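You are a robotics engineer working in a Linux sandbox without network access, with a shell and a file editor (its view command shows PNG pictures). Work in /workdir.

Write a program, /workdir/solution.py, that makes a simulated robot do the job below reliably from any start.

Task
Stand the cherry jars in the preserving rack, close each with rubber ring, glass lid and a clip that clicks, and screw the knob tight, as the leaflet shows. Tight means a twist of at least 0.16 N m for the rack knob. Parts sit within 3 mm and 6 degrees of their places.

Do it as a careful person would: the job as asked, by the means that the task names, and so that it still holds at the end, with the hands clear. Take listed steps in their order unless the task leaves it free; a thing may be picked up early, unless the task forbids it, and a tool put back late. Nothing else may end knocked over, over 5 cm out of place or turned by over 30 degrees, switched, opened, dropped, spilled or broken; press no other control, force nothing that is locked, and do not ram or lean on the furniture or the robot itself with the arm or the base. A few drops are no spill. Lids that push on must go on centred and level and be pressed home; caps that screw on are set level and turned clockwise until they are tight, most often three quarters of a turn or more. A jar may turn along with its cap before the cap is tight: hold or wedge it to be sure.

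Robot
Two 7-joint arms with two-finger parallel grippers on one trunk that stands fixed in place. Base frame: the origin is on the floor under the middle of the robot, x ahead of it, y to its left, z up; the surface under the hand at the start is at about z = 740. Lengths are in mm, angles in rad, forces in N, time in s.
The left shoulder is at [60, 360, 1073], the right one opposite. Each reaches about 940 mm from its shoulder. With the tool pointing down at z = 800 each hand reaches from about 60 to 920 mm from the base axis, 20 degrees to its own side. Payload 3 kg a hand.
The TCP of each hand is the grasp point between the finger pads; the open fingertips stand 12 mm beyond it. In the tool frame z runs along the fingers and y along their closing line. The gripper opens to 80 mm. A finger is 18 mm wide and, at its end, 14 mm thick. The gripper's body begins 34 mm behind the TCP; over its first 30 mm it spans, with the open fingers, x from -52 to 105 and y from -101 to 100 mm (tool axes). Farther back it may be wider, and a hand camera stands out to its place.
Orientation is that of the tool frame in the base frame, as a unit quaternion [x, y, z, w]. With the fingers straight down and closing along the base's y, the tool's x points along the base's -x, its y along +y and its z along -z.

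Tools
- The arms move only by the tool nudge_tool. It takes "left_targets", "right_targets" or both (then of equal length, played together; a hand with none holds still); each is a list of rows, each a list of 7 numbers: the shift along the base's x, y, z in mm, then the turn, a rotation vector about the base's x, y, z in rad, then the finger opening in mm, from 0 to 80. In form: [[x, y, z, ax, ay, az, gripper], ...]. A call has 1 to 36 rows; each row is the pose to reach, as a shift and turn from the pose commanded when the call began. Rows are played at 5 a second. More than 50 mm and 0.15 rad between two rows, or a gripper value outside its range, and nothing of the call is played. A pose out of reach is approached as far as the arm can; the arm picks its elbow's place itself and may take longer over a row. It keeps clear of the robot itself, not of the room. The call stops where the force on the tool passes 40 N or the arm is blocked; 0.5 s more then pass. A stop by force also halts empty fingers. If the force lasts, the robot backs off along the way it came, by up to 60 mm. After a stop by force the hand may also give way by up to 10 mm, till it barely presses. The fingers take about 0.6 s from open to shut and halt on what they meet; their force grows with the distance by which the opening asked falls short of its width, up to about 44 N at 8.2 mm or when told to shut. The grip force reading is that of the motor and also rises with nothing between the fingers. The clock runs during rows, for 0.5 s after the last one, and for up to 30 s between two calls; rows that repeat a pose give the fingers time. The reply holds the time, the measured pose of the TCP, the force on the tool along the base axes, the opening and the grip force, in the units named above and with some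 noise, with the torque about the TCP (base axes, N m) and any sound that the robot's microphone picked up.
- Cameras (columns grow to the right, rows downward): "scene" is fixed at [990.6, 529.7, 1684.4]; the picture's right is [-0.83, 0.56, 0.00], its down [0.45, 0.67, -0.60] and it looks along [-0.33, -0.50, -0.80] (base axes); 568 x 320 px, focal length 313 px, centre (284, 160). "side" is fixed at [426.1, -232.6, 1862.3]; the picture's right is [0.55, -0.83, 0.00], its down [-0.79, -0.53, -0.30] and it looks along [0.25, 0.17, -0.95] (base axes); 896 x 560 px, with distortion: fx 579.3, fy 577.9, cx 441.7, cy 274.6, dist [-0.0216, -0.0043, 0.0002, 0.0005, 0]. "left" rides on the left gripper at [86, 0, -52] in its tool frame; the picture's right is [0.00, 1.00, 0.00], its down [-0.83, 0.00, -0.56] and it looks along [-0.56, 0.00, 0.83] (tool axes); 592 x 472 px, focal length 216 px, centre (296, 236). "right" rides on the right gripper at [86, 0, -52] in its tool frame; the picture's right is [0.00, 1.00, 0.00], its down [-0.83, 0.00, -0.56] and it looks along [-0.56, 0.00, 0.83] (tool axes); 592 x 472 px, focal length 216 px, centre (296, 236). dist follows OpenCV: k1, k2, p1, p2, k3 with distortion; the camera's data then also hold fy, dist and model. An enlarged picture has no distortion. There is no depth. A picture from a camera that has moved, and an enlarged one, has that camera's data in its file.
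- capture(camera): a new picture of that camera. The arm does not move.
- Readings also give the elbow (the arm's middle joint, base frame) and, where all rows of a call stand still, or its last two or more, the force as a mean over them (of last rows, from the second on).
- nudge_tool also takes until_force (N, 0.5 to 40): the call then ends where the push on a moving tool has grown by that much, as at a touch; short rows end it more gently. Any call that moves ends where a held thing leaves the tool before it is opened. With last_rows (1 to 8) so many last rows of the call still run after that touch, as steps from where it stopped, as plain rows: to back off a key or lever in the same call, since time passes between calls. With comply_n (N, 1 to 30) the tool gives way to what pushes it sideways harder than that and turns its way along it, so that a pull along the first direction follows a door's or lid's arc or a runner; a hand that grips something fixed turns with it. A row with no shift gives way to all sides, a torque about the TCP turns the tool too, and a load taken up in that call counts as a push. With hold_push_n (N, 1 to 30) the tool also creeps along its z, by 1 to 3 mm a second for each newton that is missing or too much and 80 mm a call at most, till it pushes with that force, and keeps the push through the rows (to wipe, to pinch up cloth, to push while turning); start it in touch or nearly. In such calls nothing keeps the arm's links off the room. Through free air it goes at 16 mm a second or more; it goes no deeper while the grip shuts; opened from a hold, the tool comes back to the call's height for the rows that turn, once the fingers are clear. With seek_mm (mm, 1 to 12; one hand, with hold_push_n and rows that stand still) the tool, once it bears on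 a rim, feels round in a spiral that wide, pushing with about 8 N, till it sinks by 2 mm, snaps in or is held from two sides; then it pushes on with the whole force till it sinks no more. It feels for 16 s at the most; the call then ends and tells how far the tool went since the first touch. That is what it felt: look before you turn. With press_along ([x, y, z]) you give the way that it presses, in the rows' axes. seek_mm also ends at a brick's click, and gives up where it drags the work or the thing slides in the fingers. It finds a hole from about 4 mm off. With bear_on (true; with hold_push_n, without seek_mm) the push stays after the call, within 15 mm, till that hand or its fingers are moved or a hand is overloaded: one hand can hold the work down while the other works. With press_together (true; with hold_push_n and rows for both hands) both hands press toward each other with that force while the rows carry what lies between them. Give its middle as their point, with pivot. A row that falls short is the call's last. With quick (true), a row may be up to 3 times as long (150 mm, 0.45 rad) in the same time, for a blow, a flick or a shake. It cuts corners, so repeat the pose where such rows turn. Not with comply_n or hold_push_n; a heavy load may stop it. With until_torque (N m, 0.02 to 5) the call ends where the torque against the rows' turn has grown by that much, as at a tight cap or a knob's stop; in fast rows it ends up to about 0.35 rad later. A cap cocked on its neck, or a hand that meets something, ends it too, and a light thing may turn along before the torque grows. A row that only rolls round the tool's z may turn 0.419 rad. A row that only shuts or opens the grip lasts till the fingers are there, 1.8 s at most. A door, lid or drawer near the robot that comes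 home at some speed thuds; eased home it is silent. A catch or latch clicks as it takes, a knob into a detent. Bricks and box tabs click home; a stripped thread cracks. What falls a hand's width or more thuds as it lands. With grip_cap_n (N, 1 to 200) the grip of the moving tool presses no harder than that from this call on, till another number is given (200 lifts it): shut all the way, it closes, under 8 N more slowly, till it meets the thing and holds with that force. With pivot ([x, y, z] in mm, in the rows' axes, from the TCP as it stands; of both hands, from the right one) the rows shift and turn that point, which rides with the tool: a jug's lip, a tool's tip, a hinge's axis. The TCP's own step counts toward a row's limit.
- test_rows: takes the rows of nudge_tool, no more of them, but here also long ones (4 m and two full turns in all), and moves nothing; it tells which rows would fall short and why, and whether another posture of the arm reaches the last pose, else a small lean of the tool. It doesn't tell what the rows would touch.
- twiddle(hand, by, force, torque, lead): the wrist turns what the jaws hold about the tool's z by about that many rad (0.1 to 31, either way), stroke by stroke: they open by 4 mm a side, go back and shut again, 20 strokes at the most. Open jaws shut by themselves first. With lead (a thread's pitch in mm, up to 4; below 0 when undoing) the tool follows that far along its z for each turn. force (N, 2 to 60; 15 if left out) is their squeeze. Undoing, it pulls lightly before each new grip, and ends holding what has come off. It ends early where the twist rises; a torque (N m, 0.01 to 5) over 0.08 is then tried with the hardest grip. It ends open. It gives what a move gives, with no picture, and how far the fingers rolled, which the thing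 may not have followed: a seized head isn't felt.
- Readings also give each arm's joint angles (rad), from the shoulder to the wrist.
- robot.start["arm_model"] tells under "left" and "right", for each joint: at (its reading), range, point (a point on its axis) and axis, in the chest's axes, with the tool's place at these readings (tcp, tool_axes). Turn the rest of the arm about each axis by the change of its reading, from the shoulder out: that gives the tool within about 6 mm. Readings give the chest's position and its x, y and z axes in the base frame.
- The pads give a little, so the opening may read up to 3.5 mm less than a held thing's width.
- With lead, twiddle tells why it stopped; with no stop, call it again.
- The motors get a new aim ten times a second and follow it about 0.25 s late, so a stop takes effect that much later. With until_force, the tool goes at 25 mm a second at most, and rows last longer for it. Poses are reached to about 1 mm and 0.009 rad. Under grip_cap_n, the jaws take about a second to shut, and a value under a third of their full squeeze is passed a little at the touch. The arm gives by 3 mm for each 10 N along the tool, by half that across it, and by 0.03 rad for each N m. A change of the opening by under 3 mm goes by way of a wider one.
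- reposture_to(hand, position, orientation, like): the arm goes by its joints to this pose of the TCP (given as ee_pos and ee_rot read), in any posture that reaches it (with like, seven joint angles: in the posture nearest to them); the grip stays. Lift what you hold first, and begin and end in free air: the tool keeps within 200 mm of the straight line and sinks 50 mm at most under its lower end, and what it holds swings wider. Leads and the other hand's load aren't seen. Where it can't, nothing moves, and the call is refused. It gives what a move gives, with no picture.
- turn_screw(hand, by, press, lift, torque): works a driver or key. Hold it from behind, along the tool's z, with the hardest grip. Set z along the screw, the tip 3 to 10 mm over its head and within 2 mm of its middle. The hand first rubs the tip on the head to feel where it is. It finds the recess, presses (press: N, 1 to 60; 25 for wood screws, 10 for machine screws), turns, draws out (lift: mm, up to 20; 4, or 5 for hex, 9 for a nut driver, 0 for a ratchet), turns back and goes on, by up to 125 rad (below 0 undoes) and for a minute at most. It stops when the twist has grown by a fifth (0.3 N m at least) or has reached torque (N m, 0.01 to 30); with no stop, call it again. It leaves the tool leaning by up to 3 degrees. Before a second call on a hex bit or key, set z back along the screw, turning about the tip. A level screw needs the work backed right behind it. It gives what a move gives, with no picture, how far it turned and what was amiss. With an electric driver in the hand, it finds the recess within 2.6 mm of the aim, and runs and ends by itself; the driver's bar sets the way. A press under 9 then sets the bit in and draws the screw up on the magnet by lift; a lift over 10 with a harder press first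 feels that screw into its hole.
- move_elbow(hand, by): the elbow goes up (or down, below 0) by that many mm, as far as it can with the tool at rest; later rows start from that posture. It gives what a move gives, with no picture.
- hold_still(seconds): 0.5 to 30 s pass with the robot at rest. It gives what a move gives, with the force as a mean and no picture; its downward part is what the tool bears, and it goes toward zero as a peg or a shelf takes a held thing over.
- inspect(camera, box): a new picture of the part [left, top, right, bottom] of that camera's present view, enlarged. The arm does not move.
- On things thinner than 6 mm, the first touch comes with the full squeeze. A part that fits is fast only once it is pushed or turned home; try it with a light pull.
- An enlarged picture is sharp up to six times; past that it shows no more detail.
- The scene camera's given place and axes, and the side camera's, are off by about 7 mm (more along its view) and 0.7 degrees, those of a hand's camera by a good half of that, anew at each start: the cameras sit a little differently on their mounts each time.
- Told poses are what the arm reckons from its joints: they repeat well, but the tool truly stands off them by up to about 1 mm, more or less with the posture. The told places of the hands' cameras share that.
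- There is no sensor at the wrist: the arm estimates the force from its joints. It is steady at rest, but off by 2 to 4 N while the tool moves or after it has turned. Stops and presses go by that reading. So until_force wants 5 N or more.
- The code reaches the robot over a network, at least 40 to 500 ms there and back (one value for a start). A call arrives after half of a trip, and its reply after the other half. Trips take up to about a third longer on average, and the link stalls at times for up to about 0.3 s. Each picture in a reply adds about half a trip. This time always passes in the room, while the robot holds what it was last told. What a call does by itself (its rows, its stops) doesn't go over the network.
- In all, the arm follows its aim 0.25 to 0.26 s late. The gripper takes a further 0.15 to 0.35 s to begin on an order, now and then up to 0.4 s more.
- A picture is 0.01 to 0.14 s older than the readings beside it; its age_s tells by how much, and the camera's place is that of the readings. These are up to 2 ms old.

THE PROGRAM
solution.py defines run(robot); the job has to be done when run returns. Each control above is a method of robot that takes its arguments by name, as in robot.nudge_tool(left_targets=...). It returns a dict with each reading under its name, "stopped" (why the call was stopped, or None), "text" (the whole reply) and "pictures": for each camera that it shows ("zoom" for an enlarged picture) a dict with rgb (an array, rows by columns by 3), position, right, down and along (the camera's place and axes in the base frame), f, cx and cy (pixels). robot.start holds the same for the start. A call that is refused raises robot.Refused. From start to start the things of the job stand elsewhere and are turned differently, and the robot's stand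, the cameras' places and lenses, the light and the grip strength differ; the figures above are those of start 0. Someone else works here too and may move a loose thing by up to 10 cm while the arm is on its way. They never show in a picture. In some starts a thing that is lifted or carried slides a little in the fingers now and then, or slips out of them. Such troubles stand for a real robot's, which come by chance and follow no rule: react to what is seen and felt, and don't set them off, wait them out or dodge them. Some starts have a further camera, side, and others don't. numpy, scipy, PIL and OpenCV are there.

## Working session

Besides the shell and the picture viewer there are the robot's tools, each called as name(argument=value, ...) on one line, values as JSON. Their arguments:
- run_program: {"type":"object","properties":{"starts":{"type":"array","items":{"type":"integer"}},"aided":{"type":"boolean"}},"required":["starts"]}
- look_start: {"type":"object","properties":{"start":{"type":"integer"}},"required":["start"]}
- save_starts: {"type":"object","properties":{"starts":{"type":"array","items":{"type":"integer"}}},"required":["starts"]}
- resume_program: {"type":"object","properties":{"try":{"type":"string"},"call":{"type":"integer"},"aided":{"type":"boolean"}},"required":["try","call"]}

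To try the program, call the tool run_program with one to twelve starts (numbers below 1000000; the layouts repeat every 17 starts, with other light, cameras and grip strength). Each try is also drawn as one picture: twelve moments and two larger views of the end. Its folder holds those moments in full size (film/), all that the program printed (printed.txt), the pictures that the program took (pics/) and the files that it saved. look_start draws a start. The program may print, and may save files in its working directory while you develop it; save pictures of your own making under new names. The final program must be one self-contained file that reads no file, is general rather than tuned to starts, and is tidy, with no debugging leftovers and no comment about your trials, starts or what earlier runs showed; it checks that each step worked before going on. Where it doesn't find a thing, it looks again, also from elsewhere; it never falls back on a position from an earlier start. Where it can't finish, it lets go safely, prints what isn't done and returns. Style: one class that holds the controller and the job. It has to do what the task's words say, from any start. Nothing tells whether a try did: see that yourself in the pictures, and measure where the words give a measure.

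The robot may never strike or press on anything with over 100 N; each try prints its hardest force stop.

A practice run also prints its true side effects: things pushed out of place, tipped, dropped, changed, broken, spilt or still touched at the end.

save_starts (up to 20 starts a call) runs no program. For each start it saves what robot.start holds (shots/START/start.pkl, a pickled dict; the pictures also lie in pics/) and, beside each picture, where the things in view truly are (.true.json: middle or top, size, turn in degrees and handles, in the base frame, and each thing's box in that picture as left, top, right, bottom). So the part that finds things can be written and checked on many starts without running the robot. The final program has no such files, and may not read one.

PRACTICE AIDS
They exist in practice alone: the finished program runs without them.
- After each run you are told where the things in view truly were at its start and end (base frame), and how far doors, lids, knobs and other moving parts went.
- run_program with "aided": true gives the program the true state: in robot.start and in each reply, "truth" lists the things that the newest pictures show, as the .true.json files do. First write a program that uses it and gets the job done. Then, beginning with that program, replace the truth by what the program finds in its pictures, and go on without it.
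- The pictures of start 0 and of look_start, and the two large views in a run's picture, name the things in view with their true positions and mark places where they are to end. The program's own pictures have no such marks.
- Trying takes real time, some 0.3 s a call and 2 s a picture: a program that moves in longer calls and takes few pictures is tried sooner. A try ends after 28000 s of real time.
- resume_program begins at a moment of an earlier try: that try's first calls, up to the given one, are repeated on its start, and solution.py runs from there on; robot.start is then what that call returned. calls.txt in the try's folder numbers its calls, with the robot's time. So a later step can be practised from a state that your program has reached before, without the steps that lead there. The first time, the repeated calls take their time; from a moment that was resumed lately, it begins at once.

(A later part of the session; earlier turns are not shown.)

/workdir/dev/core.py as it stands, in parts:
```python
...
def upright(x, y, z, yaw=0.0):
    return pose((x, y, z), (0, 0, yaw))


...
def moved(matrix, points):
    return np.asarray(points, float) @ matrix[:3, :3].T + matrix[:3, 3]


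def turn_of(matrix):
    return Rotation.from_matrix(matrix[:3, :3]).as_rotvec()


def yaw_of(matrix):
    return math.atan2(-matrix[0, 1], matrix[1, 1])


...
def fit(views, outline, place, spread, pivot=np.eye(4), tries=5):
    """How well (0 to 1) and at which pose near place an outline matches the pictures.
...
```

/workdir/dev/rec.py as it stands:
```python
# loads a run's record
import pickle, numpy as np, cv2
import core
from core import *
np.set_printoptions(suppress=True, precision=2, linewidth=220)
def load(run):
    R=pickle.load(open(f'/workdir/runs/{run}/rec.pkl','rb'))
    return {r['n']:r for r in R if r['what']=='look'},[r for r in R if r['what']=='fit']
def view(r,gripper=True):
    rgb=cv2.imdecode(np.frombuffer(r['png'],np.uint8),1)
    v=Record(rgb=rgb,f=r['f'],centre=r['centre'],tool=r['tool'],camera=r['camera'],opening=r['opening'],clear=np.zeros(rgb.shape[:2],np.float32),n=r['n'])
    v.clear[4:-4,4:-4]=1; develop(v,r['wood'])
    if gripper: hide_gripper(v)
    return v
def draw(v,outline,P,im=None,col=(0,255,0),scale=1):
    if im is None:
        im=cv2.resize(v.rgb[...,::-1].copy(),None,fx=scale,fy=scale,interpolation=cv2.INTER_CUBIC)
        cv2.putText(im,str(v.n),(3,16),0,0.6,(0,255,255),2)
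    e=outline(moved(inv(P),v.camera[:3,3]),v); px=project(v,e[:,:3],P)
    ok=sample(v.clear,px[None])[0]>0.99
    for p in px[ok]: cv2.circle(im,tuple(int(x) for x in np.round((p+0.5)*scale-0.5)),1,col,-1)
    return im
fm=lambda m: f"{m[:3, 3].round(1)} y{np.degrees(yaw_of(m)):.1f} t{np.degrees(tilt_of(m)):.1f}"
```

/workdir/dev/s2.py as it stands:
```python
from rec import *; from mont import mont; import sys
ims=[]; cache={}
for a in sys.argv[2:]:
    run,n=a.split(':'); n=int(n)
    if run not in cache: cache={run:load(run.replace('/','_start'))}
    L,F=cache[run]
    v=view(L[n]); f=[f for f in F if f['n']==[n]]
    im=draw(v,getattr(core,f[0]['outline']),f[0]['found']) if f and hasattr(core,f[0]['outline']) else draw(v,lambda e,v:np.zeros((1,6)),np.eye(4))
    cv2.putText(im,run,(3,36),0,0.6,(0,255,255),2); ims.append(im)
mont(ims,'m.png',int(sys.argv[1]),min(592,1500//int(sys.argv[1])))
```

View /workdir/dev/m.png

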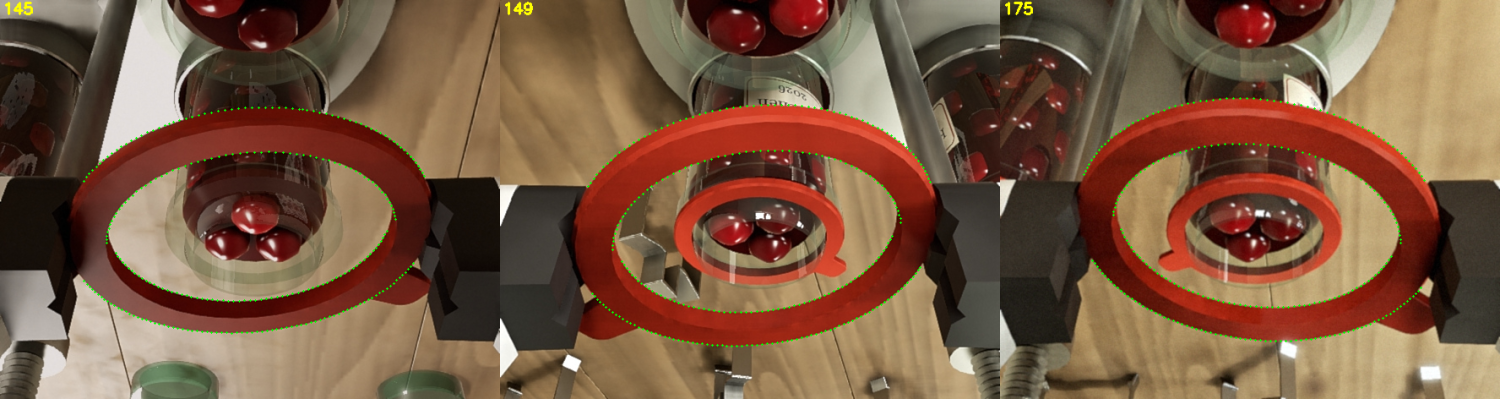

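```bash
cd /workdir/dev; cat > t11.py <<'E'
from rec import *; import sys, glob, os, re
for run in sorted(os.path.basename(q) for a in sys.argv[2:] for q in glob.glob(f'/workdir/runs/{a}_start*')):
    L,F=load(run); last=None; log=open(f'/workdir/runs/{run}/log.txt').read().split('\n'); kind=sys.argv[1]
    for f in F:
        if f['outline']!=kind+'_outline': continue
        if f['stack'][-1]=='pick': last=f; continue
        if f['stack'][-1]!='measure_load' or last is None: continue
        v=view(L[f['n'][0]]); P=f['place']; pv=inv(P)@upright(*moved(v.tool,(0,0,6)),yaw_of(v.tool))
        q,Q=fit([v],getattr(core,f['outline']),P,(3,0.5,5,0.1,0.12,0.0),pv,tries=6); d=inv(P@pv)@Q@pv
        k=[i for i,l in enumerate(log) if re.match(rf'\s+{last["n"][0]+3} nudge',l)][0]
        rows=[re.findall(r'-?\d+\.\d+',l.split(' nudge ')[1]) for l in log[k:k+2]]
        print(run[4:],f['n'][0],'q%.2f/%.2f'%(f['q'],q),d[:3,3].round(1),np.degrees(turn_of(d))[:2].round(1),'tab %4.0f'%np.degrees(yaw_of(P)-yaw_of(v.tool)),'foot',round(last['found'][2,3]),'z',rows[0][3],'F',*rows[0][4:7],'->',*rows[1][4:8])
        last=None
E
python3 t11.py ring 012
```

```text
start34 145 q0.37/0.80 [-0.2  0.1  1.6] [-3.8  1.8] tab   57 foot 756 z 765.3 F -1.2 -0.7 0.9 -> -1.5 0.1 -0.3 54.0
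start34 184 q0.64/0.79 [-0.6 -0.1  0.8] [ 1.2 -0. ] tab  -57 foot 756 z 765.6 F -0.1 -0.6 -0.3 -> 0.3 -1.0 -0.2 54.2
start34 205 q0.64/0.78 [ 0.1 -0.1  0.9] [ 1.2 -0.5] tab   55 foot 756 z 765.5 F -0.4 -0.3 -0.4 -> 0.0 -0.7 -1.4 54.7
start34 224 q0.66/0.80 [-0.1 -0.   0.8] [ 1.2 -0.3] tab  -60 foot 757 z 765.5 F -0.2 -0.1 -0.3 -> -0.3 -0.3 -0.2 54.0
start34 245 q0.50/0.79 [-0.1  0.1  1.1] [-1.7  0.2] tab  140 foot 740 z 752.2 F -1.8 0.6 5.4 -> 0.9 0.8 -0.6 70.1
start35 159 q0.70/0.82 [ 0.8 -0.   0.7] [-1.1 -1. ] tab  -58 foot 756 z 764.9 F 0.2 -0.5 -1.2 -> 0.0 -0.9 -1.1 54.6
start35 178 q0.73/0.82 [ 0.4 -0.2  0.9] [1.  0.2] tab  -60 foot 756 z 765.7 F -0.4 0.7 0.1 -> -0.2 0.9 0.3 53.4
start35 197 q0.35/0.82 [ 0.2 -0.2  1.9] [ 4.9 -2.2] tab   55 foot 756 z 765.3 F -0.9 -2.3 -0.9 -> -0.8 -2.6 -1.2 54.2
start35 238 q0.52/0.81 [ 0.4 -0.2  1.4] [1.8 0.1] tab   53 foot 740 z 752.6 F -1.2 0.5 6.1 -> 0.3 1.0 0.4 70.2
start35 258 q0.65/0.76 [-0.5 -0.   0.6] [ 1.1 -0.8] tab   58 foot 756 z 765.9 F 1.1 1.2 -1.3 -> 1.0 0.3 -1.4 54.2
start36 130 q0.60/0.83 [-0.2 -0.1  0.3] [-1.4  0.3] tab   56 foot 756 z 766.0 F 0.5 -1.6 0.7 -> 0.6 -1.4 0.9 54.7
start36 149 q0.35/0.83 [ 0.2 -0.   1.4] [-4.3 -2.3] tab  -58 foot 756 z 765.4 F 0.1 1.5 -0.2 -> 0.7 1.3 -1.3 54.0
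start36 188 q0.84/0.84 [0.2 0.  0.3] [0.1 0. ] tab   58 foot 756 z 765.7 F -0.2 -1.2 1.0 -> 0.0 -1.2 0.9 54.3
start36 208 q0.78/0.84 [0.4 0.  0.8] [0.8 0.1] tab  -53 foot 740 z 752.6 F -0.7 -0.1 5.2 -> -0.2 -0.4 0.6 70.1
start36 228 q0.81/0.83 [ 0.3 -0.2  0.3] [-0.5 -1. ] tab  -60 foot 756 z 764.8 F 0.7 1.0 0.4 -> 0.4 1.3 -0.1 53.9
start37 132 q0.49/0.73 [ 0.1 -0.1  0.7] [-1.7  0.1] tab   55 foot 756 z 765.6 F -0.8 0.1 0.3 -> -1.0 -0.5 -0.3 54.8
start37 151 q0.41/0.74 [-0.3 -0.2  2. ] [-2.9 -2.1] tab  -58 foot 756 z 765.2 F -0.4 0.5 0.6 -> -0.4 0.3 -0.6 54.4
start37 176 q0.45/0.72 [ 0.3 -0.2  0.8] [1.7 0.8] tab  -60 foot 756 z 765.1 F -0.2 -0.2 -0.3 -> -0.7 -0.2 -1.0 53.6
start37 196 q0.51/0.72 [1.  0.  0.8] [-1.5  0.6] tab   57 foot 756 z 765.9 F 0.9 0.5 0.5 -> 0.9 0.7 0.5 54.4
start38 114 q0.41/0.72 [ 0.2 -0.1  0.5] [ 3.  -1.2] tab   56 foot 756 z 765.6 F 0.0 -0.7 0.1 -> 0.2 -0.8 -0.3 54.7
start38 135 q0.71/0.75 [ 0.1  0.1 -0.3] [-0.7 -0.1] tab  -58 foot 756 z 765.4 F -0.3 -1.0 -0.7 -> -0.1 -2.0 -1.4 54.2
start38 154 q0.60/0.75 [ 0.2 -0.1  0.1] [ 1.3 -0.1] tab  -60 foot 756 z 765.6 F -0.2 0.0 1.2 -> -1.3 0.5 0.3 53.6
start38 175 q0.36/0.76 [-0.4 -0.1  1.4] [ 4.7 -2. ] tab   58 foot 756 z 765.6 F -0.8 -0.5 0.8 -> -0.9 -0.3 0.5 54.0
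start38 215 q0.75/0.75 [0.4 0.  0.4] [ 0.  -0.3] tab  210 foot 740 z 752.3 F -1.1 0.1 1.5 -> -0.8 -0.4 -0.2 69.5
start39 114 q0.33/0.86 [ 0.1 -0.1  1.6] [ 4.5 -0.2] tab   56 foot 756 z 766.1 F 0.0 -0.8 -0.2 -> 0.1 -0.3 -1.0 54.8
start39 179 q0.69/0.87 [ 0.1 -0.   1.2] [ 1.3 -0.2] tab   53 foot 740 z 752.4 F -0.5 1.3 -0.8 -> -0.1 1.8 -1.0 69.6
start39 204 q0.35/0.75 [ 0.1 -0.4  0.9] [5.1 1. ] tab   58 foot 755 z 765.7 F -1.0 -0.1 0.4 -> -1.4 0.2 0.6 54.2
start39 244 q0.57/0.87 [0.2 0.2 1.7] [-1.6 -0.4] tab   53 foot 740 z 752.4 F 0.7 0.1 -0.7 -> 0.6 0.3 -1.2 69.8
start39 263 q0.51/0.86 [0.2 0.  1.2] [1.7 0.9] tab  -57 foot 756 z 765.5 F -0.1 0.2 -0.2 -> -0.1 1.0 -0.8 54.4
start39 282 q0.57/0.86 [ 0.1 -0.   0.7] [ 1.5 -0. ] tab  -60 foot 756 z 765.1 F -1.2 2.2 -1.3 -> -1.1 2.0 -1.7 53.8
start40 115 q0.38/0.84 [0.7 0.1 1.8] [3.1 0.2] tab  -60 foot 756 z 765.7 F -0.4 0.4 1.4 -> -1.6 -0.2 2.0 53.7
start40 156 q0.45/0.85 [-0.5  0.2  0.9] [-2.   0.9] tab   55 foot 756 z 765.3 F 0.0 1.8 -0.1 -> -0.6 0.2 1.0 54.5
start40 176 q0.55/0.81 [-0.2  0.3  1.4] [-1.5  0.3] tab  -53 foot 740 z 752.4 F -0.3 1.9 0.2 -> -0.2 2.3 0.4 70.5
start40 195 q0.77/0.83 [-0.   0.   0.4] [0.8 0.5] tab  -58 foot 756 z 765.5 F -0.5 -0.3 1.0 -> -0.7 -0.1 1.0 54.3
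start40 215 q0.64/0.84 [-0.5  0.3  0.4] [-1.3  0.5] tab   57 foot 756 z 765.8 F 0.2 0.2 0.1 -> 0.1 -0.1 0.0 54.0
start41 131 q0.65/0.83 [ 0.2 -0.1  0.8] [ 1.3 -0.2] tab   55 foot 756 z 765.5 F 0.3 0.6 0.3 -> 0.2 0.4 0.5 54.7
start41 150 q0.79/0.84 [-0.  0.  1.] [-0.7 -0.6] tab  -57 foot 757 z 765.5 F -0.1 1.8 -0.5 -> 0.2 2.0 0.0 54.1
start41 169 q0.48/0.84 [ 0.  -0.1  1.3] [1.7 0.1] tab  -60 foot 756 z 765.7 F 0.7 -1.3 0.5 -> 0.7 -1.1 0.2 53.8
start41 197 q0.43/0.83 [ 0.3 -0.2  1.4] [ 3.1 -1.3] tab   58 foot 756 z 765.6 F 0.1 0.5 -0.6 -> 0.0 0.6 -1.1 54.3
start42 114 q0.41/0.76 [0.3 0.1 2.6] [ 2.9 -1.1] tab   54 foot 757 z 765.7 F -0.4 0.0 -0.3 -> -0.5 -0.3 -1.0 54.5
start42 137 q0.53/0.74 [0.1 0.1 1.6] [ 1.6 -0.3] tab   57 foot 757 z 765.4 F -0.9 0.2 0.3 -> -0.8 0.1 0.7 54.3
start42 156 q0.62/0.78 [-0.1  0.1  1.7] [-1.3 -0.1] tab  -57 foot 757 z 765.9 F 0.9 -0.1 0.6 -> 0.8 -0.5 0.9 54.3
start42 237 q0.78/0.79 [ 0.9  0.2 -2.2] [-0.3  0.6] tab  -53 foot 740 z 749.4 F 0.2 -0.1 0.1 -> 0.7 -1.2 -0.7 55.2
start42 256 q0.79/0.79 [ 0.5  0.2 -0.9] [ 0.1 -0.1] tab  -61 foot 755 z 765.4 F 0.2 1.4 0.5 -> 0.0 1.7 0.6 53.8
start43 187 q0.72/0.75 [0.1 0.1 0.2] [-0.7  0.3] tab   55 foot 756 z 765.5 F 0.5 -0.6 0.1 -> -0.1 -0.4 0.7 54.6
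start43 206 q0.74/0.75 [ 0.1  0.  -0.3] [ 0.2 -0.3] tab  -58 foot 756 z 765.2 F 0.5 1.0 0.4 -> -0.1 0.3 0.2 54.3
start43 227 q0.71/0.75 [-0.3  0.1  0.2] [-0.8  0.3] tab   58 foot 756 z 765.8 F 0.2 0.4 0.6 -> 1.1 1.3 0.0 54.3
start43 246 q0.72/0.74 [-0.1 -0.1  0.1] [ 0.4 -0.6] tab  -60 foot 756 z 765.6 F 0.7 -0.1 0.4 -> 0.3 0.0 -0.1 53.8
start44 113 q0.40/0.74 [ 0.  -0.1  1.4] [ 3.3 -0.7] tab   55 foot 756 z 766.0 F -1.8 -0.4 1.1 -> -2.0 -0.9 0.4 54.7
start44 154 q0.75/0.75 [-0.   0.1  0.8] [-0.3  0.4] tab   53 foot 740 z 752.8 F -1.8 -1.7 0.4 -> -1.6 -1.9 0.4 69.7
start44 173 q0.43/0.75 [0.4 0.2 1.2] [-2.2  1.3] tab   58 foot 756 z 765.7 F -0.8 0.5 0.4 -> -0.5 0.4 -0.2 54.3
start44 192 q0.58/0.75 [-0.1  0.   0.5] [1.4 1. ] tab  -57 foot 756 z 764.9 F -0.3 0.5 0.1 -> 0.7 -0.3 1.1 54.3
start44 213 q0.73/0.75 [-0.4  0.1  0.4] [-0.4  0.3] tab -238 foot 756 z 765.7 F -0.2 0.6 -0.2 -> -0.2 0.2 -0.2 53.7
start46 113 q0.80/0.82 [-0.2  0.2  0.8] [-0.4 -0.8] tab  -60 foot 756 z 765.4 F -0.2 -0.3 -1.5 -> -0.1 -0.4 -0.2 53.6
start46 134 q0.79/0.82 [-0.4  0.1  0.2] [ 0.6 -0.5] tab   56 foot 756 z 765.7 F 0.9 -1.1 2.1 -> 1.6 -0.3 1.8 54.4
start46 153 q0.43/0.81 [0.2 0.  0.5] [2.2 0.9] tab  -57 foot 756 z 765.6 F -1.3 0.6 0.4 -> -0.7 1.1 1.1 54.4
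start46 173 q0.65/0.79 [-0.6  0.1  1. ] [-1.2 -0.1] tab   58 foot 756 z 766.1 F -0.2 0.2 0.7 -> 0.0 -0.1 -0.1 54.4
```

```bash
cd /workdir/runs; show(){ awk -v a=$2 -v b=$3 '{ if ($2=="nudge"||$2=="twidd") n=$1; if (n>=a && n<=b) print }' 012_start$1/log.txt | grep -v "fit survey" | cut -c1-${4:-165}; }; echo 46; show 46 171 184; echo 42;  show 42 172 181; show 42 205 212; show 42 250 267 ; show 42 283 306
```

```text
46
    171 nudge 410.9 l [573.6, 82.7, 927.3] F [-0.4, -1.9, -1.0] w 54.4 13.6 
    172 nudge 413.7 l [573.5, 82.6, 884.0] F [0.5, 0.6, 1.5] w 54.4 14.2 
measure_load
  fit measure_load ring_outline [173] q0.65 [573.3  82.9 875.6] y-31.2 t0.6 d [-0.4   0.58  1.11] [-0.28  0.51  0.  ]
find_seat ring 1
  fit find_seat jar_outline [174] q0.56 [574.9  83.  743.8] y1.3 t0.0 d [ 1.09 -0.25 -0.19] [-0. -0.  0.]
    175 nudge 419.8 l [574.9, 81.4, 848.0] F [0.2, 0.5, -1.0] w 54.4 13.5 
    176 nudge 421.2 l [574.7, 81.6, 839.0] F [-0.4, -0.6, -0.5] w 54.4 13.6 
    177 nudge 423.3 l [575.6, 82.0, 828.8] F [-0.4, 0.4, 1.0] w 54.0 13.5 stopped in row 6 (left hand): the force on the tool changed by as much as was asked; the co
    178 nudge 425.0 l [575.8, 82.1, 829.1] F [0.1, -0.1, -0.1] w 64.0 0.2 
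find_fitted ring 1
    179 nudge 426.4 l [575.1, 81.9, 851.9] F [0.4, -0.4, -1.1] w 64.0 0.0 
  fit find_fitted ring_outline [180] q0.40 [574.7  77.1 818.6] y1.3 t0.0 d [-0.37 -5.91  2.55] [ 0.  0. -0.]
    181 nudge 429.0 l [575.4, 82.0, 879.2] F [-0.6, 0.8, -0.5] w 64.0 0.1 
  fit find_fitted ring_outline [182] q0.37 [573.9  82.6 817.6] y1.3 t0.0 d [-1.04 -0.32  1.61] [0. 0. 0.]
    183 nudge 431.5 l [575.5, 82.0, 909.3] F [-1.3, 0.1, -0.4] w 64.0 0.0 
  fit find_fitted ring_outline [184] q0.40 [575.1  77.3 814.9] y1.3 t0.0 d [ 0.09 -5.65 -1.08] [0. 0. 0.]
SETBACK 184 the ring is not on its seat
free_hand
42
    172 nudge 387.2 r [510.1, -218.9, 847.3] F [1.2, -1.2, 0.5] w 54.3 13.7 
    173 nudge 388.6 r [510.5, -218.7, 838.8] F [-1.5, -0.5, 1.3] w 54.3 14.3 
    174 nudge 390.6 r [511.1, -219.4, 830.0] F [-0.4, -0.5, 2.0] w 54.3 13.6 stopped in row 6 (right hand): the force on the tool changed by as much as was asked; th
    175 nudge 391.7 r [510.8, -219.5, 844.8] F [0.4, 0.8, -1.9] w 54.3 13.7 
    176 nudge 394.0 r [509.7, -218.6, 877.9] F [-0.7, 0.2, -0.6] w 54.3 13.7 
measure_load
  fit measure_load ring_outline [177] q0.78 [ 509.2 -219.   869.7] y35.2 t0.1 d [-0.03 -0.02  0.03] [-0.08 -0.05  0.01]
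find_seat ring 2
  fit find_seat jar_outline [178] q0.53 [ 510.2 -219.3  744.4] y2.0 t0.0 d [-0.04  0.12  0.43] [-0. -0. -0.]
    179 nudge 399.4 r [510.2, -218.5, 846.8] F [0.2, -2.1, 0.9] w 54.3 13.6 
    180 nudge 400.7 r [510.1, -218.3, 838.6] F [-0.5, 1.2, 1.7] w 54.3 13.4 
    181 nudge 402.7 r [510.7, -219.0, 830.1] F [0.5, -0.5, 0.9] w 54.3 13.9 stopped in row 6 (right hand): the force on the tool changed by as much as was asked; the
    205 nudge 466.8 l [450.3, 559.9, 1149.7] F [-0.7, 1.7, 1.0] w 61.9 0.0 
    206 nudge 470.0 r [632.4, -328.8, 926.8] F [-2.5, 0.6, -1.1] w 70.4 0.0 
    207 nudge 477.4 r [632.3, -329.0, 769.6] F [0.2, 0.0, 0.2] w 70.4 0.0 
  fit pick ring_outline [208] q0.71 [ 633.9 -328.1  741. ] y-79.0 t0.0 d [-0.67  1.71  0.97] [ 0. -0. -0.]
  colour ring 0.93
take ring [ 633.9 -328.1  740. ] y-80.0 t0.0 [ 633.9 -328.1  749.5] y75.9 t0.0
    209 nudge 479.5 r [634.4, -328.7, 769.3] F [0.6, 0.6, 0.3] w 70.4 0.0 
    210 nudge 480.6 r [633.4, -328.5, 759.0] F [1.4, 0.7, 1.0] w 70.4 0.1 
    211 nudge 482.1 r [633.8, -327.1, 754.2] F [-1.6, -1.0, -0.7] w 70.4 0.0 stopped in row 4 (right hand): the force on the tool changed by as much as was asked; th
SETBACK 211 the fingers met something on their way round the ring
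free_hand
    212 nudge 484.3 r [634.3, -327.8, 927.2] F [-1.5, 0.8, -0.6] w 70.4 0.0 
survey 2
    250 nudge 577.9 r [441.2, -497.0, 775.4] F [-0.5, -2.6, 1.3] w 70.2 0.1 
    251 nudge 579.5 r [441.4, -496.6, 765.4] F [0.2, 1.4, 0.5] w 70.2 0.0 
    252 nudge 581.6 r [441.3, -496.6, 765.4] F [0.0, 1.7, 0.6] w 53.8 13.4 
put_on ring 2
    253 nudge 583.8 r [441.0, -496.8, 926.8] F [0.1, 0.5, -1.0] w 53.8 12.6 
    254 nudge 586.7 r [509.0, -217.6, 927.3] F [-1.0, 0.2, -0.8] w 53.8 12.2 
    255 nudge 589.4 r [508.6, -218.2, 884.1] F [1.2, 0.3, 1.5] w 53.8 13.1 
measure_load
  fit measure_load ring_outline [256] q0.79 [ 508.4 -218.   873.7] y31.2 t0.3 d [ 0.12  0.53 -0.88] [ 0.13 -0.04 -0.02]
find_seat ring 2
  fit find_seat jar_outline [257] q0.51 [ 508.3 -217.4  742.5] y2.0 t0.0 d [-0.5   1.09 -1.5 ] [-0.  0. -0.]
    258 nudge 595.3 r [508.6, -218.2, 849.1] F [-0.4, -0.5, -0.3] w 53.8 12.9 
    259 nudge 596.6 r [508.3, -218.1, 840.3] F [-0.1, 0.7, -0.5] w 53.8 13.0 
    260 nudge 598.9 r [508.5, -217.4, 826.7] F [-0.7, -0.3, 0.3] w 53.8 12.8 stopped in row 8 (right hand): the force on the tool changed by as much as was asked; th
    261 nudge 600.5 r [508.5, -217.4, 826.7] F [-1.3, -1.1, 0.0] w 63.9 0.1 
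find_fitted ring 2
    262 nudge 601.9 r [508.1, -217.5, 849.8] F [-0.8, -1.1, -0.8] w 63.9 0.2 
  fit find_fitted ring_outline [263] q0.83 [ 508.4 -217.2  814. ] y2.0 t0.0 d [ 0.09  0.27 -2.  ] [-0.  0.  0.]
pick right lid [ 683.8 -445.6  740. ] y0.0 t0.0 [ 683.8 -445.6  753.5] y-10.0 t0.0
    264 nudge 604.5 r [507.9, -217.2, 927.2] F [-0.5, -1.4, -1.0] w 69.9 0.0 
    265 nudge 608.3 r [683.8, -445.4, 927.3] F [1.4, -1.0, -1.1] w 69.9 0.0 
    266 nudge 615.2 r [684.3, -445.7, 777.9] F [-0.7, -1.9, 2.0] w 69.9 0.1 
  fit pick lid_outline [267] q0.38 [ 677.6 -440.3  740. ] y0.0 t0.0 d [-6.19  5.24  0.03] [-0. -0.  0.]
SETBACK 267 the lid is not where it was seen
free_hand
    283 nudge 657.4 r [552.9, -416.4, 926.6] F [-2.6, -4.0, 0.4] w 69.9 0.2 
    284 nudge 664.4 r [553.4, -415.5, 778.2] F [0.7, 0.8, 2.7] w 69.9 0.1 
  fit pick lid_outline [285] q0.65 [ 552.5 -411.8  738.1] y0.0 t0.0 d [-0.77  4.22 -1.88] [0. 0. 0.]
  colour lid 0.98
take lid [ 552.5 -411.8  740. ] y0.0 t0.0 [ 552.5 -411.8  753.5] y-10.0 t0.0
    286 nudge 666.4 r [553.0, -412.0, 778.4] F [0.2, 0.2, -0.4] w 69.9 0.0 
    287 nudge 667.5 r [552.1, -411.4, 768.2] F [0.1, 0.7, 0.6] w 69.9 0.1 
    288 nudge 669.3 r [552.1, -411.6, 753.8] F [0.7, -1.1, 1.1] w 69.9 0.0 
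    289 nudge 671.5 r [552.2, -411.5, 753.9] F [1.0, -0.7, 2.5] w 55.0 18.4 
put_on lid 3
    290 nudge 673.6 r [552.0, -411.5, 928.9] F [0.5, -1.0, -0.4] w 55.0 18.7 
    291 nudge 676.5 r [599.6, -217.4, 928.7] F [1.0, -0.8, -1.5] w 55.0 18.5 
    292 nudge 679.1 r [599.3, -217.2, 888.9] F [-0.7, 0.6, 2.2] w 55.0 18.4 
measure_load
  fit measure_load lid_outline [293] q0.77 [ 599.8 -217.2  872.8] y12.9 t0.6 d [ 0.11  0.17 -2.12] [0.19 0.48 0.04]
find_seat lid 3
  fit find_seat ring_outline [294] q0.68 [ 599.5 -215.   814.2] y2.4 t0.0 d [-0.06  1.56 -1.82] [0. 0. 0.]
    295 nudge 684.4 r [598.4, -215.5, 855.2] F [1.5, 1.0, -0.4] w 55.0 17.9 
    296 nudge 686.5 r [599.2, -214.3, 846.3] F [-1.3, -0.6, -0.8] w 55.0 17.9 
    297 nudge 688.6 r [599.7, -214.7, 832.3] F [0.5, -0.9, 1.4] w 55.0 18.9 
    298 nudge 690.2 r [599.5, -214.7, 832.5] F [0.4, -1.4, -0.7] w 64.9 0.2 
find_fitted lid 3
    299 nudge 691.5 r [599.2, -214.8, 860.3] F [0.9, -0.9, -2.4] w 64.9 0.0 
  fit find_fitted lid_outline [300] q0.79 [ 600.  -214.3  816.1] y2.4 t0.0 d [ 0.52  0.62 -2.89] [ 0.  0. -0.]
    301 nudge 693.8 r [599.2, -214.8, 887.5] F [0.3, -0.6, -1.4] w 64.9 0.1 
  fit find_fitted lid_outline [302] q0.84 [ 599.8 -214.6  816.4] y2.4 t0.0 d [ 0.33  0.39 -2.59] [ 0.  0. -0.]
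pick right lid [ 765.4 -561.2  740. ] y-0.0 t0.0 [ 765.4 -561.2  753.5] y-20.0 t0.0
    303 nudge 696.2 r [599.4, -215.3, 927.5] F [0.5, -0.4, -0.1] w 69.9 0.0 
    304 nudge 698.9 r [765.3, -561.6, 926.7] F [1.0, -1.8, -1.3] w 69.9 0.1 
    305 nudge 705.9 r [765.8, -560.6, 777.7] F [-0.2, 1.4, 1.7] w 69.9 0.1 
  fit pick lid_outline [306] q0.40 [ 760.5 -558.3  740.1] y0.0 t0.0 d [-4.9   2.93  0.05] [-0. -0.  0.]
SETBACK 306 the lid is not where it was seen
free_hand
```

```bash
cd /workdir/runs; show(){ awk -v a=$2 -v b=$3 '{ if ($2=="nudge"||$2=="twidd") n=$1; if (n>=a && n<=b) print }' 012_start$1/log.txt | grep -v "fit survey" | cut -c1-${4:-165}; }; show 42 212 249; grep -E "fit (pick|find_seat|find_fitted|calibrate)" 012_start42/log.txt | awk '{printf "%s %s %s %s %s %s %s | ", $2,$3,$4,$5,$6,$7,$8} NR%2==0{print ""}' | sed 's/_outline//g' | head -32; cd ../dev; python3 s2.py 3 012/42:267 012/42:306 012/42:285 012/46:180 012/46:182 012/46:184
```

```text
    212 nudge 484.3 r [634.3, -327.8, 927.2] F [-1.5, 0.8, -0.6] w 70.4 0.0 
survey 2
    213 nudge 487.7 r [543.2, -474.9, 1150.5] F [0.6, -1.2, -1.5] w 70.4 0.2 
    215 nudge 490.4 r [684.3, -274.1, 1149.6] F [0.0, -2.2, -0.9] w 70.4 0.1 
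    217 nudge 493.0 r [524.6, -84.8, 1149.6] F [0.0, -1.4, -0.8] w 70.4 0.0 
    219 nudge 496.7 r [449.8, -561.1, 1149.8] F [0.4, 0.0, -2.2] w 70.4 0.0 
    220 nudge 498.7 l [544.0, 384.2, 1149.9] F [0.2, 1.2, 0.6] w 61.9 0.1 
    222 nudge 501.4 l [683.4, 185.5, 1150.0] F [0.5, 1.6, -0.4] w 61.9 0.0 
    224 nudge 504.0 l [523.5, -5.1, 1150.3] F [0.7, 0.8, 0.8] w 61.9 0.0 
  table [ 682. -148.  740.] y-0.0 t0.0 leaflet [816. -78. 740.] y-6.0 t0.0 rack [ 552.7 -173.2  740. ] y2.0 t0.0
   jar
   ring [ 440.5 -502.2  756. ] y3.0 t0.0 [ 631.6 -328.9  740. ] y-79.0 t0.0
   lid [422.7   8.  740. ] y-0.0 t0.0 [ 766.  -564.5  740. ] y0.0 t0.0 [ 552.9 -418.5  740. ] y-0.0 t0.0 [ 683.8 -445.6  740. ] y0.0 t0.0
   clip [573.7 207.2 740. ] y162.6 t0.0 [541.2  35.5 740. ] y52.1 t0.0 [388.  226.1 740. ] y64.7 t0.0 [453.5 123.7 740. ] y105.6 t0.0
   knob [ 544.7 -569.   740. ] y0.0 t0.0
pick right ring [ 631.6 -328.9  740. ] y-79.0 t0.0 [ 631.6 -328.9  749.5] y-26.2 t0.0
    226 nudge 524.0 l [449.9, 560.2, 1149.6] F [0.0, 1.0, 1.6] w 61.9 0.1 
    227 nudge 526.7 r [631.3, -328.5, 927.1] F [-0.4, -2.4, -0.8] w 70.4 0.2 
    228 nudge 534.0 r [632.0, -328.7, 769.0] F [1.1, 0.5, 1.0] w 70.4 0.1 
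  fit pick ring_outline [229] q0.50 [ 630.1 -324.   740.3] y-79.0 t0.0 d [-5.1  -0.52  0.33] [ 0. -0. -0.]
  colour ring 0.81
take ring [ 630.1 -324.   740. ] y-86.0 t0.0 [ 630.1 -324.   749.5] y-33.2 t0.0
    230 nudge 536.1 r [629.9, -323.9, 769.0] F [0.4, -0.3, 0.7] w 70.4 0.2 
    231 nudge 537.2 r [630.1, -324.3, 759.4] F [1.2, -0.5, 1.1] w 70.4 0.0 
    232 nudge 538.8 r [630.4, -323.6, 749.4] F [0.2, -0.1, 0.1] w 70.4 0.0 
    233 nudge 541.0 r [630.4, -323.6, 749.4] F [0.7, -1.2, -0.7] w 55.2 13.2 
put_on ring 1
    234 nudge 543.1 r [629.9, -324.1, 927.2] F [-0.3, 0.9, -1.1] w 55.2 13.7 
    235 nudge 547.5 r [505.2, -128.9, 927.2] F [-1.7, 1.3, -0.8] w 55.2 13.7 
    236 nudge 550.2 r [505.2, -128.5, 884.1] F [0.9, 0.1, 0.3] w 55.2 13.5 
measure_load
  fit measure_load ring_outline [237] q0.78 [ 504.8 -127.9  872.2] y39.6 t0.5 d [ 0.4   0.81 -2.25] [-0.62  0.24 -0.04]
find_seat ring 1
  fit find_seat jar_outline [238] q0.50 [ 505.6 -126.6  742.3] y2.0 t0.0 d [ 0.54  2.26 -1.71] [-0.  0.  0.]
    239 nudge 556.0 r [506.4, -127.5, 850.1] F [-0.6, 0.8, 0.0] w 55.2 13.3 
    240 nudge 557.3 r [506.5, -127.4, 841.5] F [-0.1, -1.8, 1.9] w 55.2 13.6 
    241 nudge 559.7 r [506.0, -127.5, 826.1] F [-0.2, -0.8, 0.6] w 55.2 13.6 
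    242 nudge 561.2 r [505.9, -127.2, 825.0] F [-0.4, -0.2, -1.6] w 65.1 0.0 
find_fitted ring 1
    243 nudge 562.6 r [505.5, -127.7, 848.7] F [-0.3, -0.9, -1.8] w 65.1 0.1 
  fit find_fitted ring_outline [244] q0.83 [ 505.1 -126.6  813.6] y2.0 t0.0 d [-0.5   0.05 -2.36] [-0.  0.  0.]
pick right ring [ 440.5 -502.2  756. ] y3.0 t0.0 [ 440.5 -502.2  765.5] y61.3 t0.0
    245 nudge 565.1 r [505.2, -127.7, 927.0] F [0.0, -0.7, -2.0] w 70.2 0.0 
    246 nudge 567.9 r [440.4, -502.4, 927.0] F [1.4, 1.8, -2.2] w 70.2 0.0 
    247 nudge 574.6 r [440.4, -501.9, 784.5] F [-0.7, -1.6, 0.3] w 70.2 0.0 
  fit pick ring_outline [248] q0.83 [ 441.3 -496.8  754.9] y3.0 t0.0 d [ 1.08  5.43 -1.13] [-0.  0.  0.]
  colour ring 0.97
take ring [ 441.3 -496.8  756. ] y-2.0 t0.0 [ 441.3 -496.8  765.5] y58.8 t0.0
    249 nudge 576.8 r [441.4, -496.8, 784.8] F [-0.4, -2.3, 0.6] w 70.2 0.0 
calibrate finger [7, 9] q0.76 [-4.9 -2.3 | calibrate finger [7, 9] q0.77 [-4.9 -2.3 | 
calibrate finger [18, 20] q0.67 [ 2.2 | calibrate finger [18, 20] q0.71 [ 2.2 | 
pick jar [28] q0.57 [735.6 75.8 740.4] | find_seat rack [37] q0.57 [ 554.6 -171.5 | 
find_fitted jar [43] q0.61 [ 599.9 -124.6 | pick jar [48] q0.52 [ 717. -123. | 
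find_seat rack [57] q0.55 [ 554.7 -173.7 | find_fitted jar [63] q0.51 [ 602.3 -217.7 | 
pick jar [67] q0.54 [626.7 11.5 741. | find_seat rack [76] q0.53 [ 553.8 -171.3 | 
find_fitted jar [82] q0.56 [ 509.8 -218.4 | pick jar [86] q0.51 [747.5 -24.4 741.2] | 
find_seat rack [95] q0.53 [ 554.8 -171.6 | find_fitted jar [101] q0.55 [ 507.4 -127.1 | 
pick ring [105] q0.84 [ 436.1 -573.4 | find_seat jar [117] q0.51 [ 602.1 -218.1 | 
find_fitted ring [123] q0.74 [ 602.7 -218.5 | pick ring [128] q0.82 [ 454.1 -348.9 | 
find_seat jar [138] q0.51 [ 600.2 -126.5 | find_fitted ring [144] q0.73 [ 599.8 -127.2 | 
pick ring [148] q0.77 [ 447.9 -425.6 | find_seat jar [157] q0.52 [ 510.4 -219.7 | 
find_seat jar [164] q0.52 [ 510.2 -219.4 | find_seat jar [171] q0.53 [ 510.2 -219.5 | 
find_seat jar [178] q0.53 [ 510.2 -219.3 | pick ring [208] q0.71 [ 633.9 -328.1 | 
pick ring [229] q0.50 [ 630.1 -324. | find_seat jar [238] q0.50 [ 505.6 -126.6 | 
find_fitted ring [244] q0.83 [ 505.1 -126.6 | pick ring [248] q0.83 [ 441.3 -496.8 | 
find_seat jar [257] q0.51 [ 508.3 -217.4 | find_fitted ring [263] q0.83 [ 508.4 -217.2 | 
pick lid [267] q0.38 [ 677.6 -440.3 | pick lid [285] q0.65 [ 552.5 -411.8 | 
find_seat ring [294] q0.68 [ 599.5 -215. | find_fitted lid [300] q0.79 [ 600. -214.3 | 
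find_fitted lid [302] q0.84 [ 599.8 -214.6 | pick lid [306] q0.40 [ 760.5 -558.3 | 
pick lid [324] q0.37 [ 763.9 -560.8 | pick lid [342] q0.37 [ 682. -441.3 | 
pick lid [360] q0.38 [ 679.8 -437.4 | pick lid [378] q0.38 [ 762. -555.7 | 
pick lid [396] q0.38 [ 760.3 -561.9 | pick lid [414] q0.40 [ 679.8 -442.8 | 
pick lid [432] q0.39 [ 681.4 -436.9 | pick lid [450] q0.39 [ 764. -554.7 | 
pick lid [468] q0.40 [ 761.9 -564.2 | pick lid [486] q0.40 [ 681.1 -444.5 | 
pick lid [504] q0.37 [ 683.6 -438.2 | 
```

View /workdir/dev/m.png

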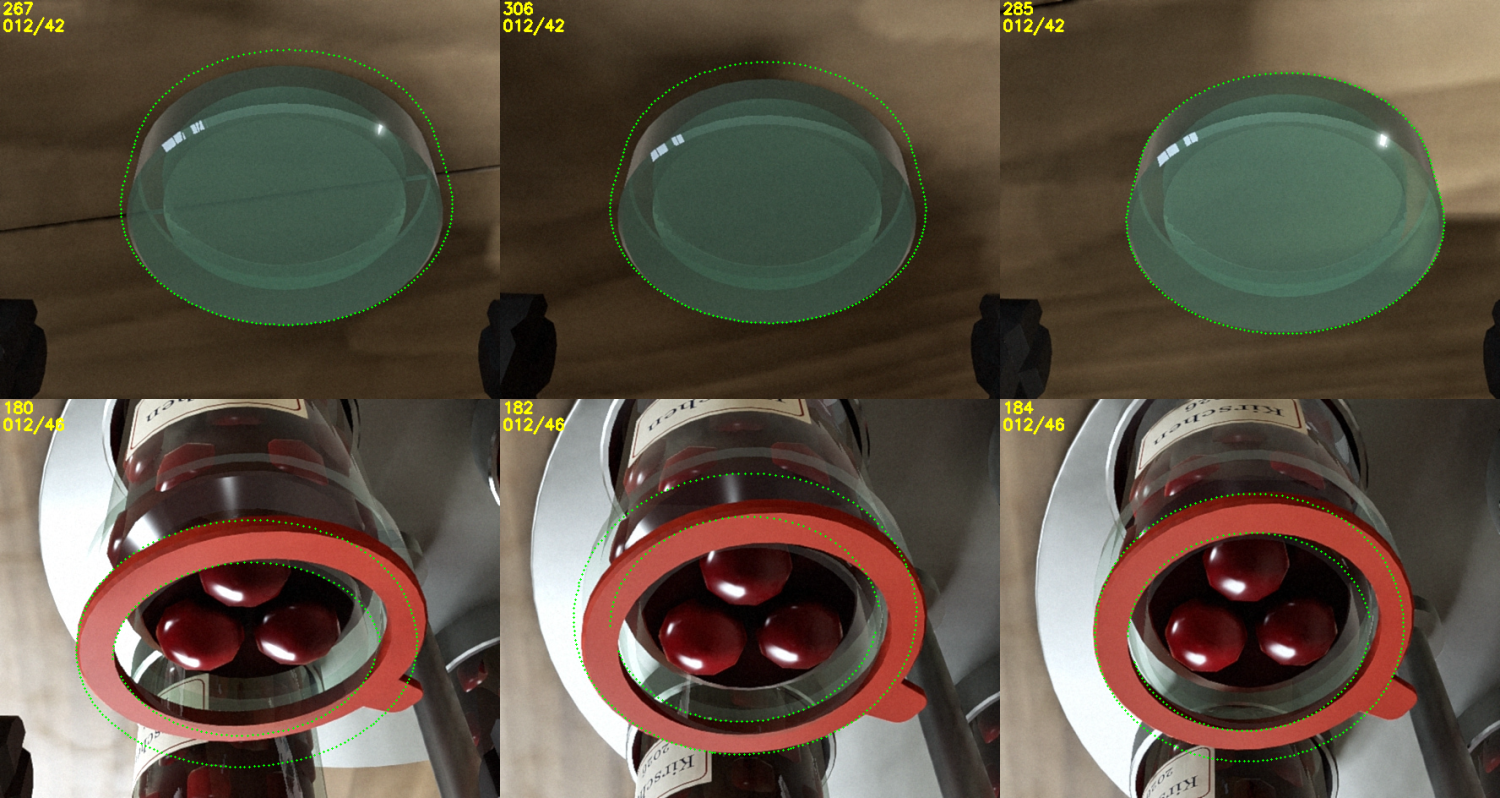

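View /workdir/runs/012_start42/film.png

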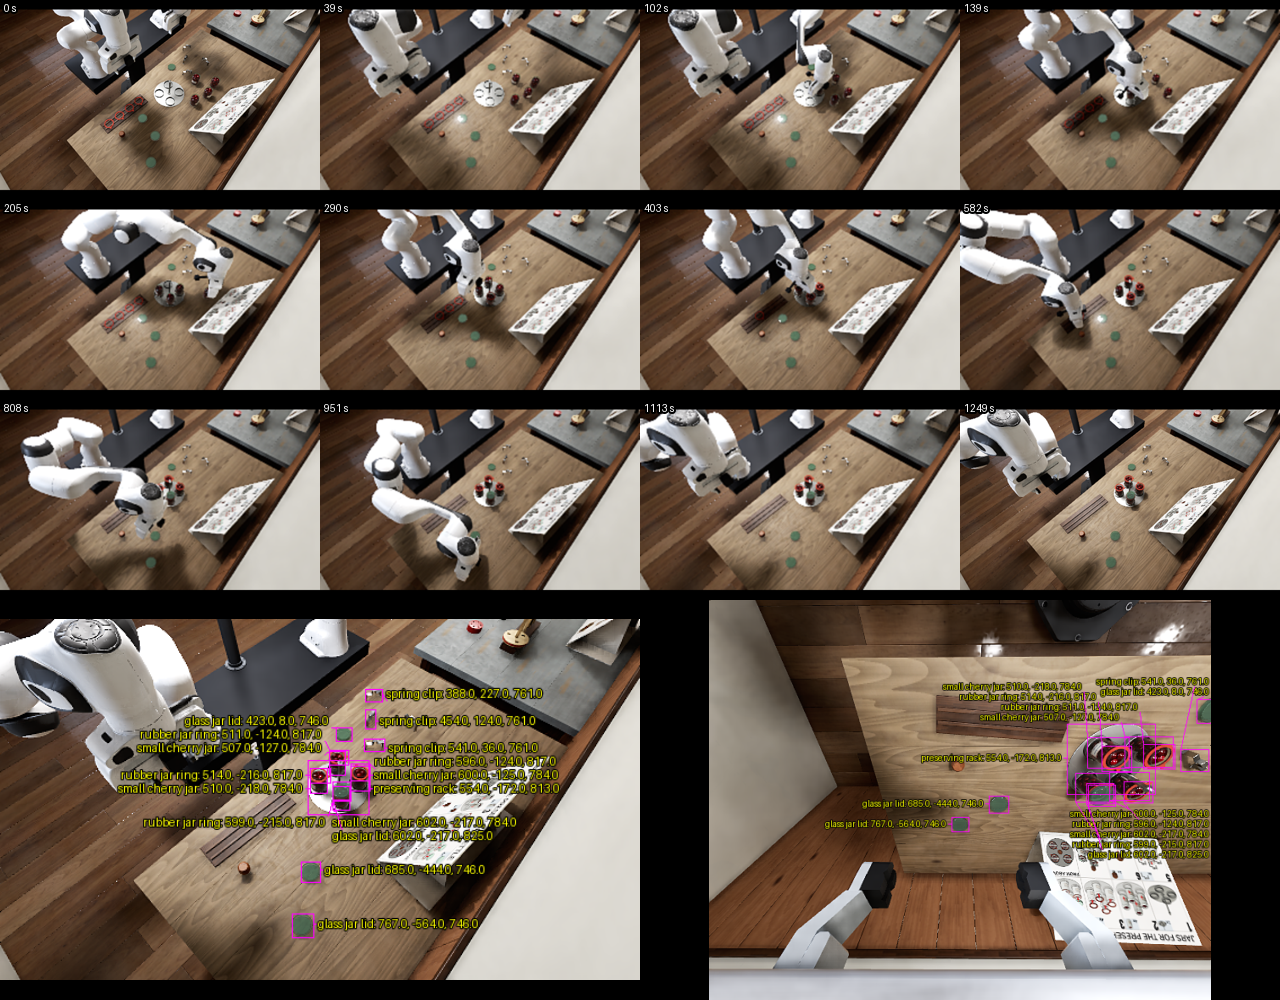

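```bash
cd /workdir/runs; sed -n 208,214p 012_start42/calls.txt | cut -c1-300; ls 012_start42/pics | wc -l; cat 012_start42/pics/$(ls 012_start42/pics | grep json | tail -1) | head -c 900; for s in 34 35 36 37 38 39 40 41 42 43 44 46; do echo; echo -n "$s: "; grep -E "^pick|fit pick (ring|lid)" 012_start$s/log.txt | awk '/^pick/{h=substr($2,1,1)} /fit/{ match($0,/d \[[^]]*\]/); x=substr($0,RSTART+3,RLENGTH-4); n=split(x,a," "); printf "%s%.1f ", h,a[3]}'; done
```

```text
208 477.7 s inspect
209 479.5 s nudge_tool
210 480.6 s nudge_tool
211 482.1 s nudge_tool
212 484.3 s nudge_tool
213 487.7 s nudge_tool
214 487.9 s capture
320
{"position": [653.4, -358.8, 830.4], "right": [0.9399, 0.3414, 0.001], "down": [0.2815, -0.7768, 0.5633], "along": [0.1931, -0.5292, -0.8263], "f": 756.5, "cx": 306.5, "cy": 94.4, "age_s": 0.038}
34: l-0.1 r0.4 r-0.2 r0.6 l0.1 r-0.0 r0.3 r0.1 r-0.1 r0.1 l0.3 
35: r-0.1 r0.0 r0.1 r-0.1 l0.1 r0.2 r0.1 r0.1 r0.3 r0.0 r0.2 
36: r-0.4 r-0.4 l0.2 l0.0 r-0.1 r-0.6 r-0.5 r-0.6 r-0.5 
37: r0.1 r0.4 r0.4 r0.4 l0.4 r0.5 r0.2 r0.0 r0.4 
38: r-0.2 r-0.1 r-0.1 r-0.2 l-0.1 r-0.4 r-0.5 r-0.5 r-0.6 
39: r-0.2 l-0.8 l-0.4 r0.1 r0.0 l-0.8 l-0.5 r-0.1 r0.1 r0.1 r-0.2 r-0.1 r-0.3 r-0.2 
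40: r0.1 r0.3 r0.0 r0.2 l0.4 r-0.0 r-0.2 r-0.2 r-0.2 
41: r0.2 r0.5 r0.3 r0.1 r0.5 r0.4 r0.5 r0.4 
42: r1.3 r0.9 r0.6 r1.0 r0.3 r-1.1 r0.0 r-1.9 r0.1 r-0.1 r-0.2 r0.2 r0.1 r0.1 r-0.0 r-0.3 r0.1 r0.1 r-0.1 r-0.3 
43: r-0.2 r-0.1 r0.1 r0.0 r0.1 r-0.0 r-0.1 r-0.1 r-0.2 
44: r0.1 r0.1 r0.0 r0.0 r0.0 r0.1 r0.4 r0.4 r0.1 
46: r-0.2 r0.0 r-0.0 l-0.2 
```

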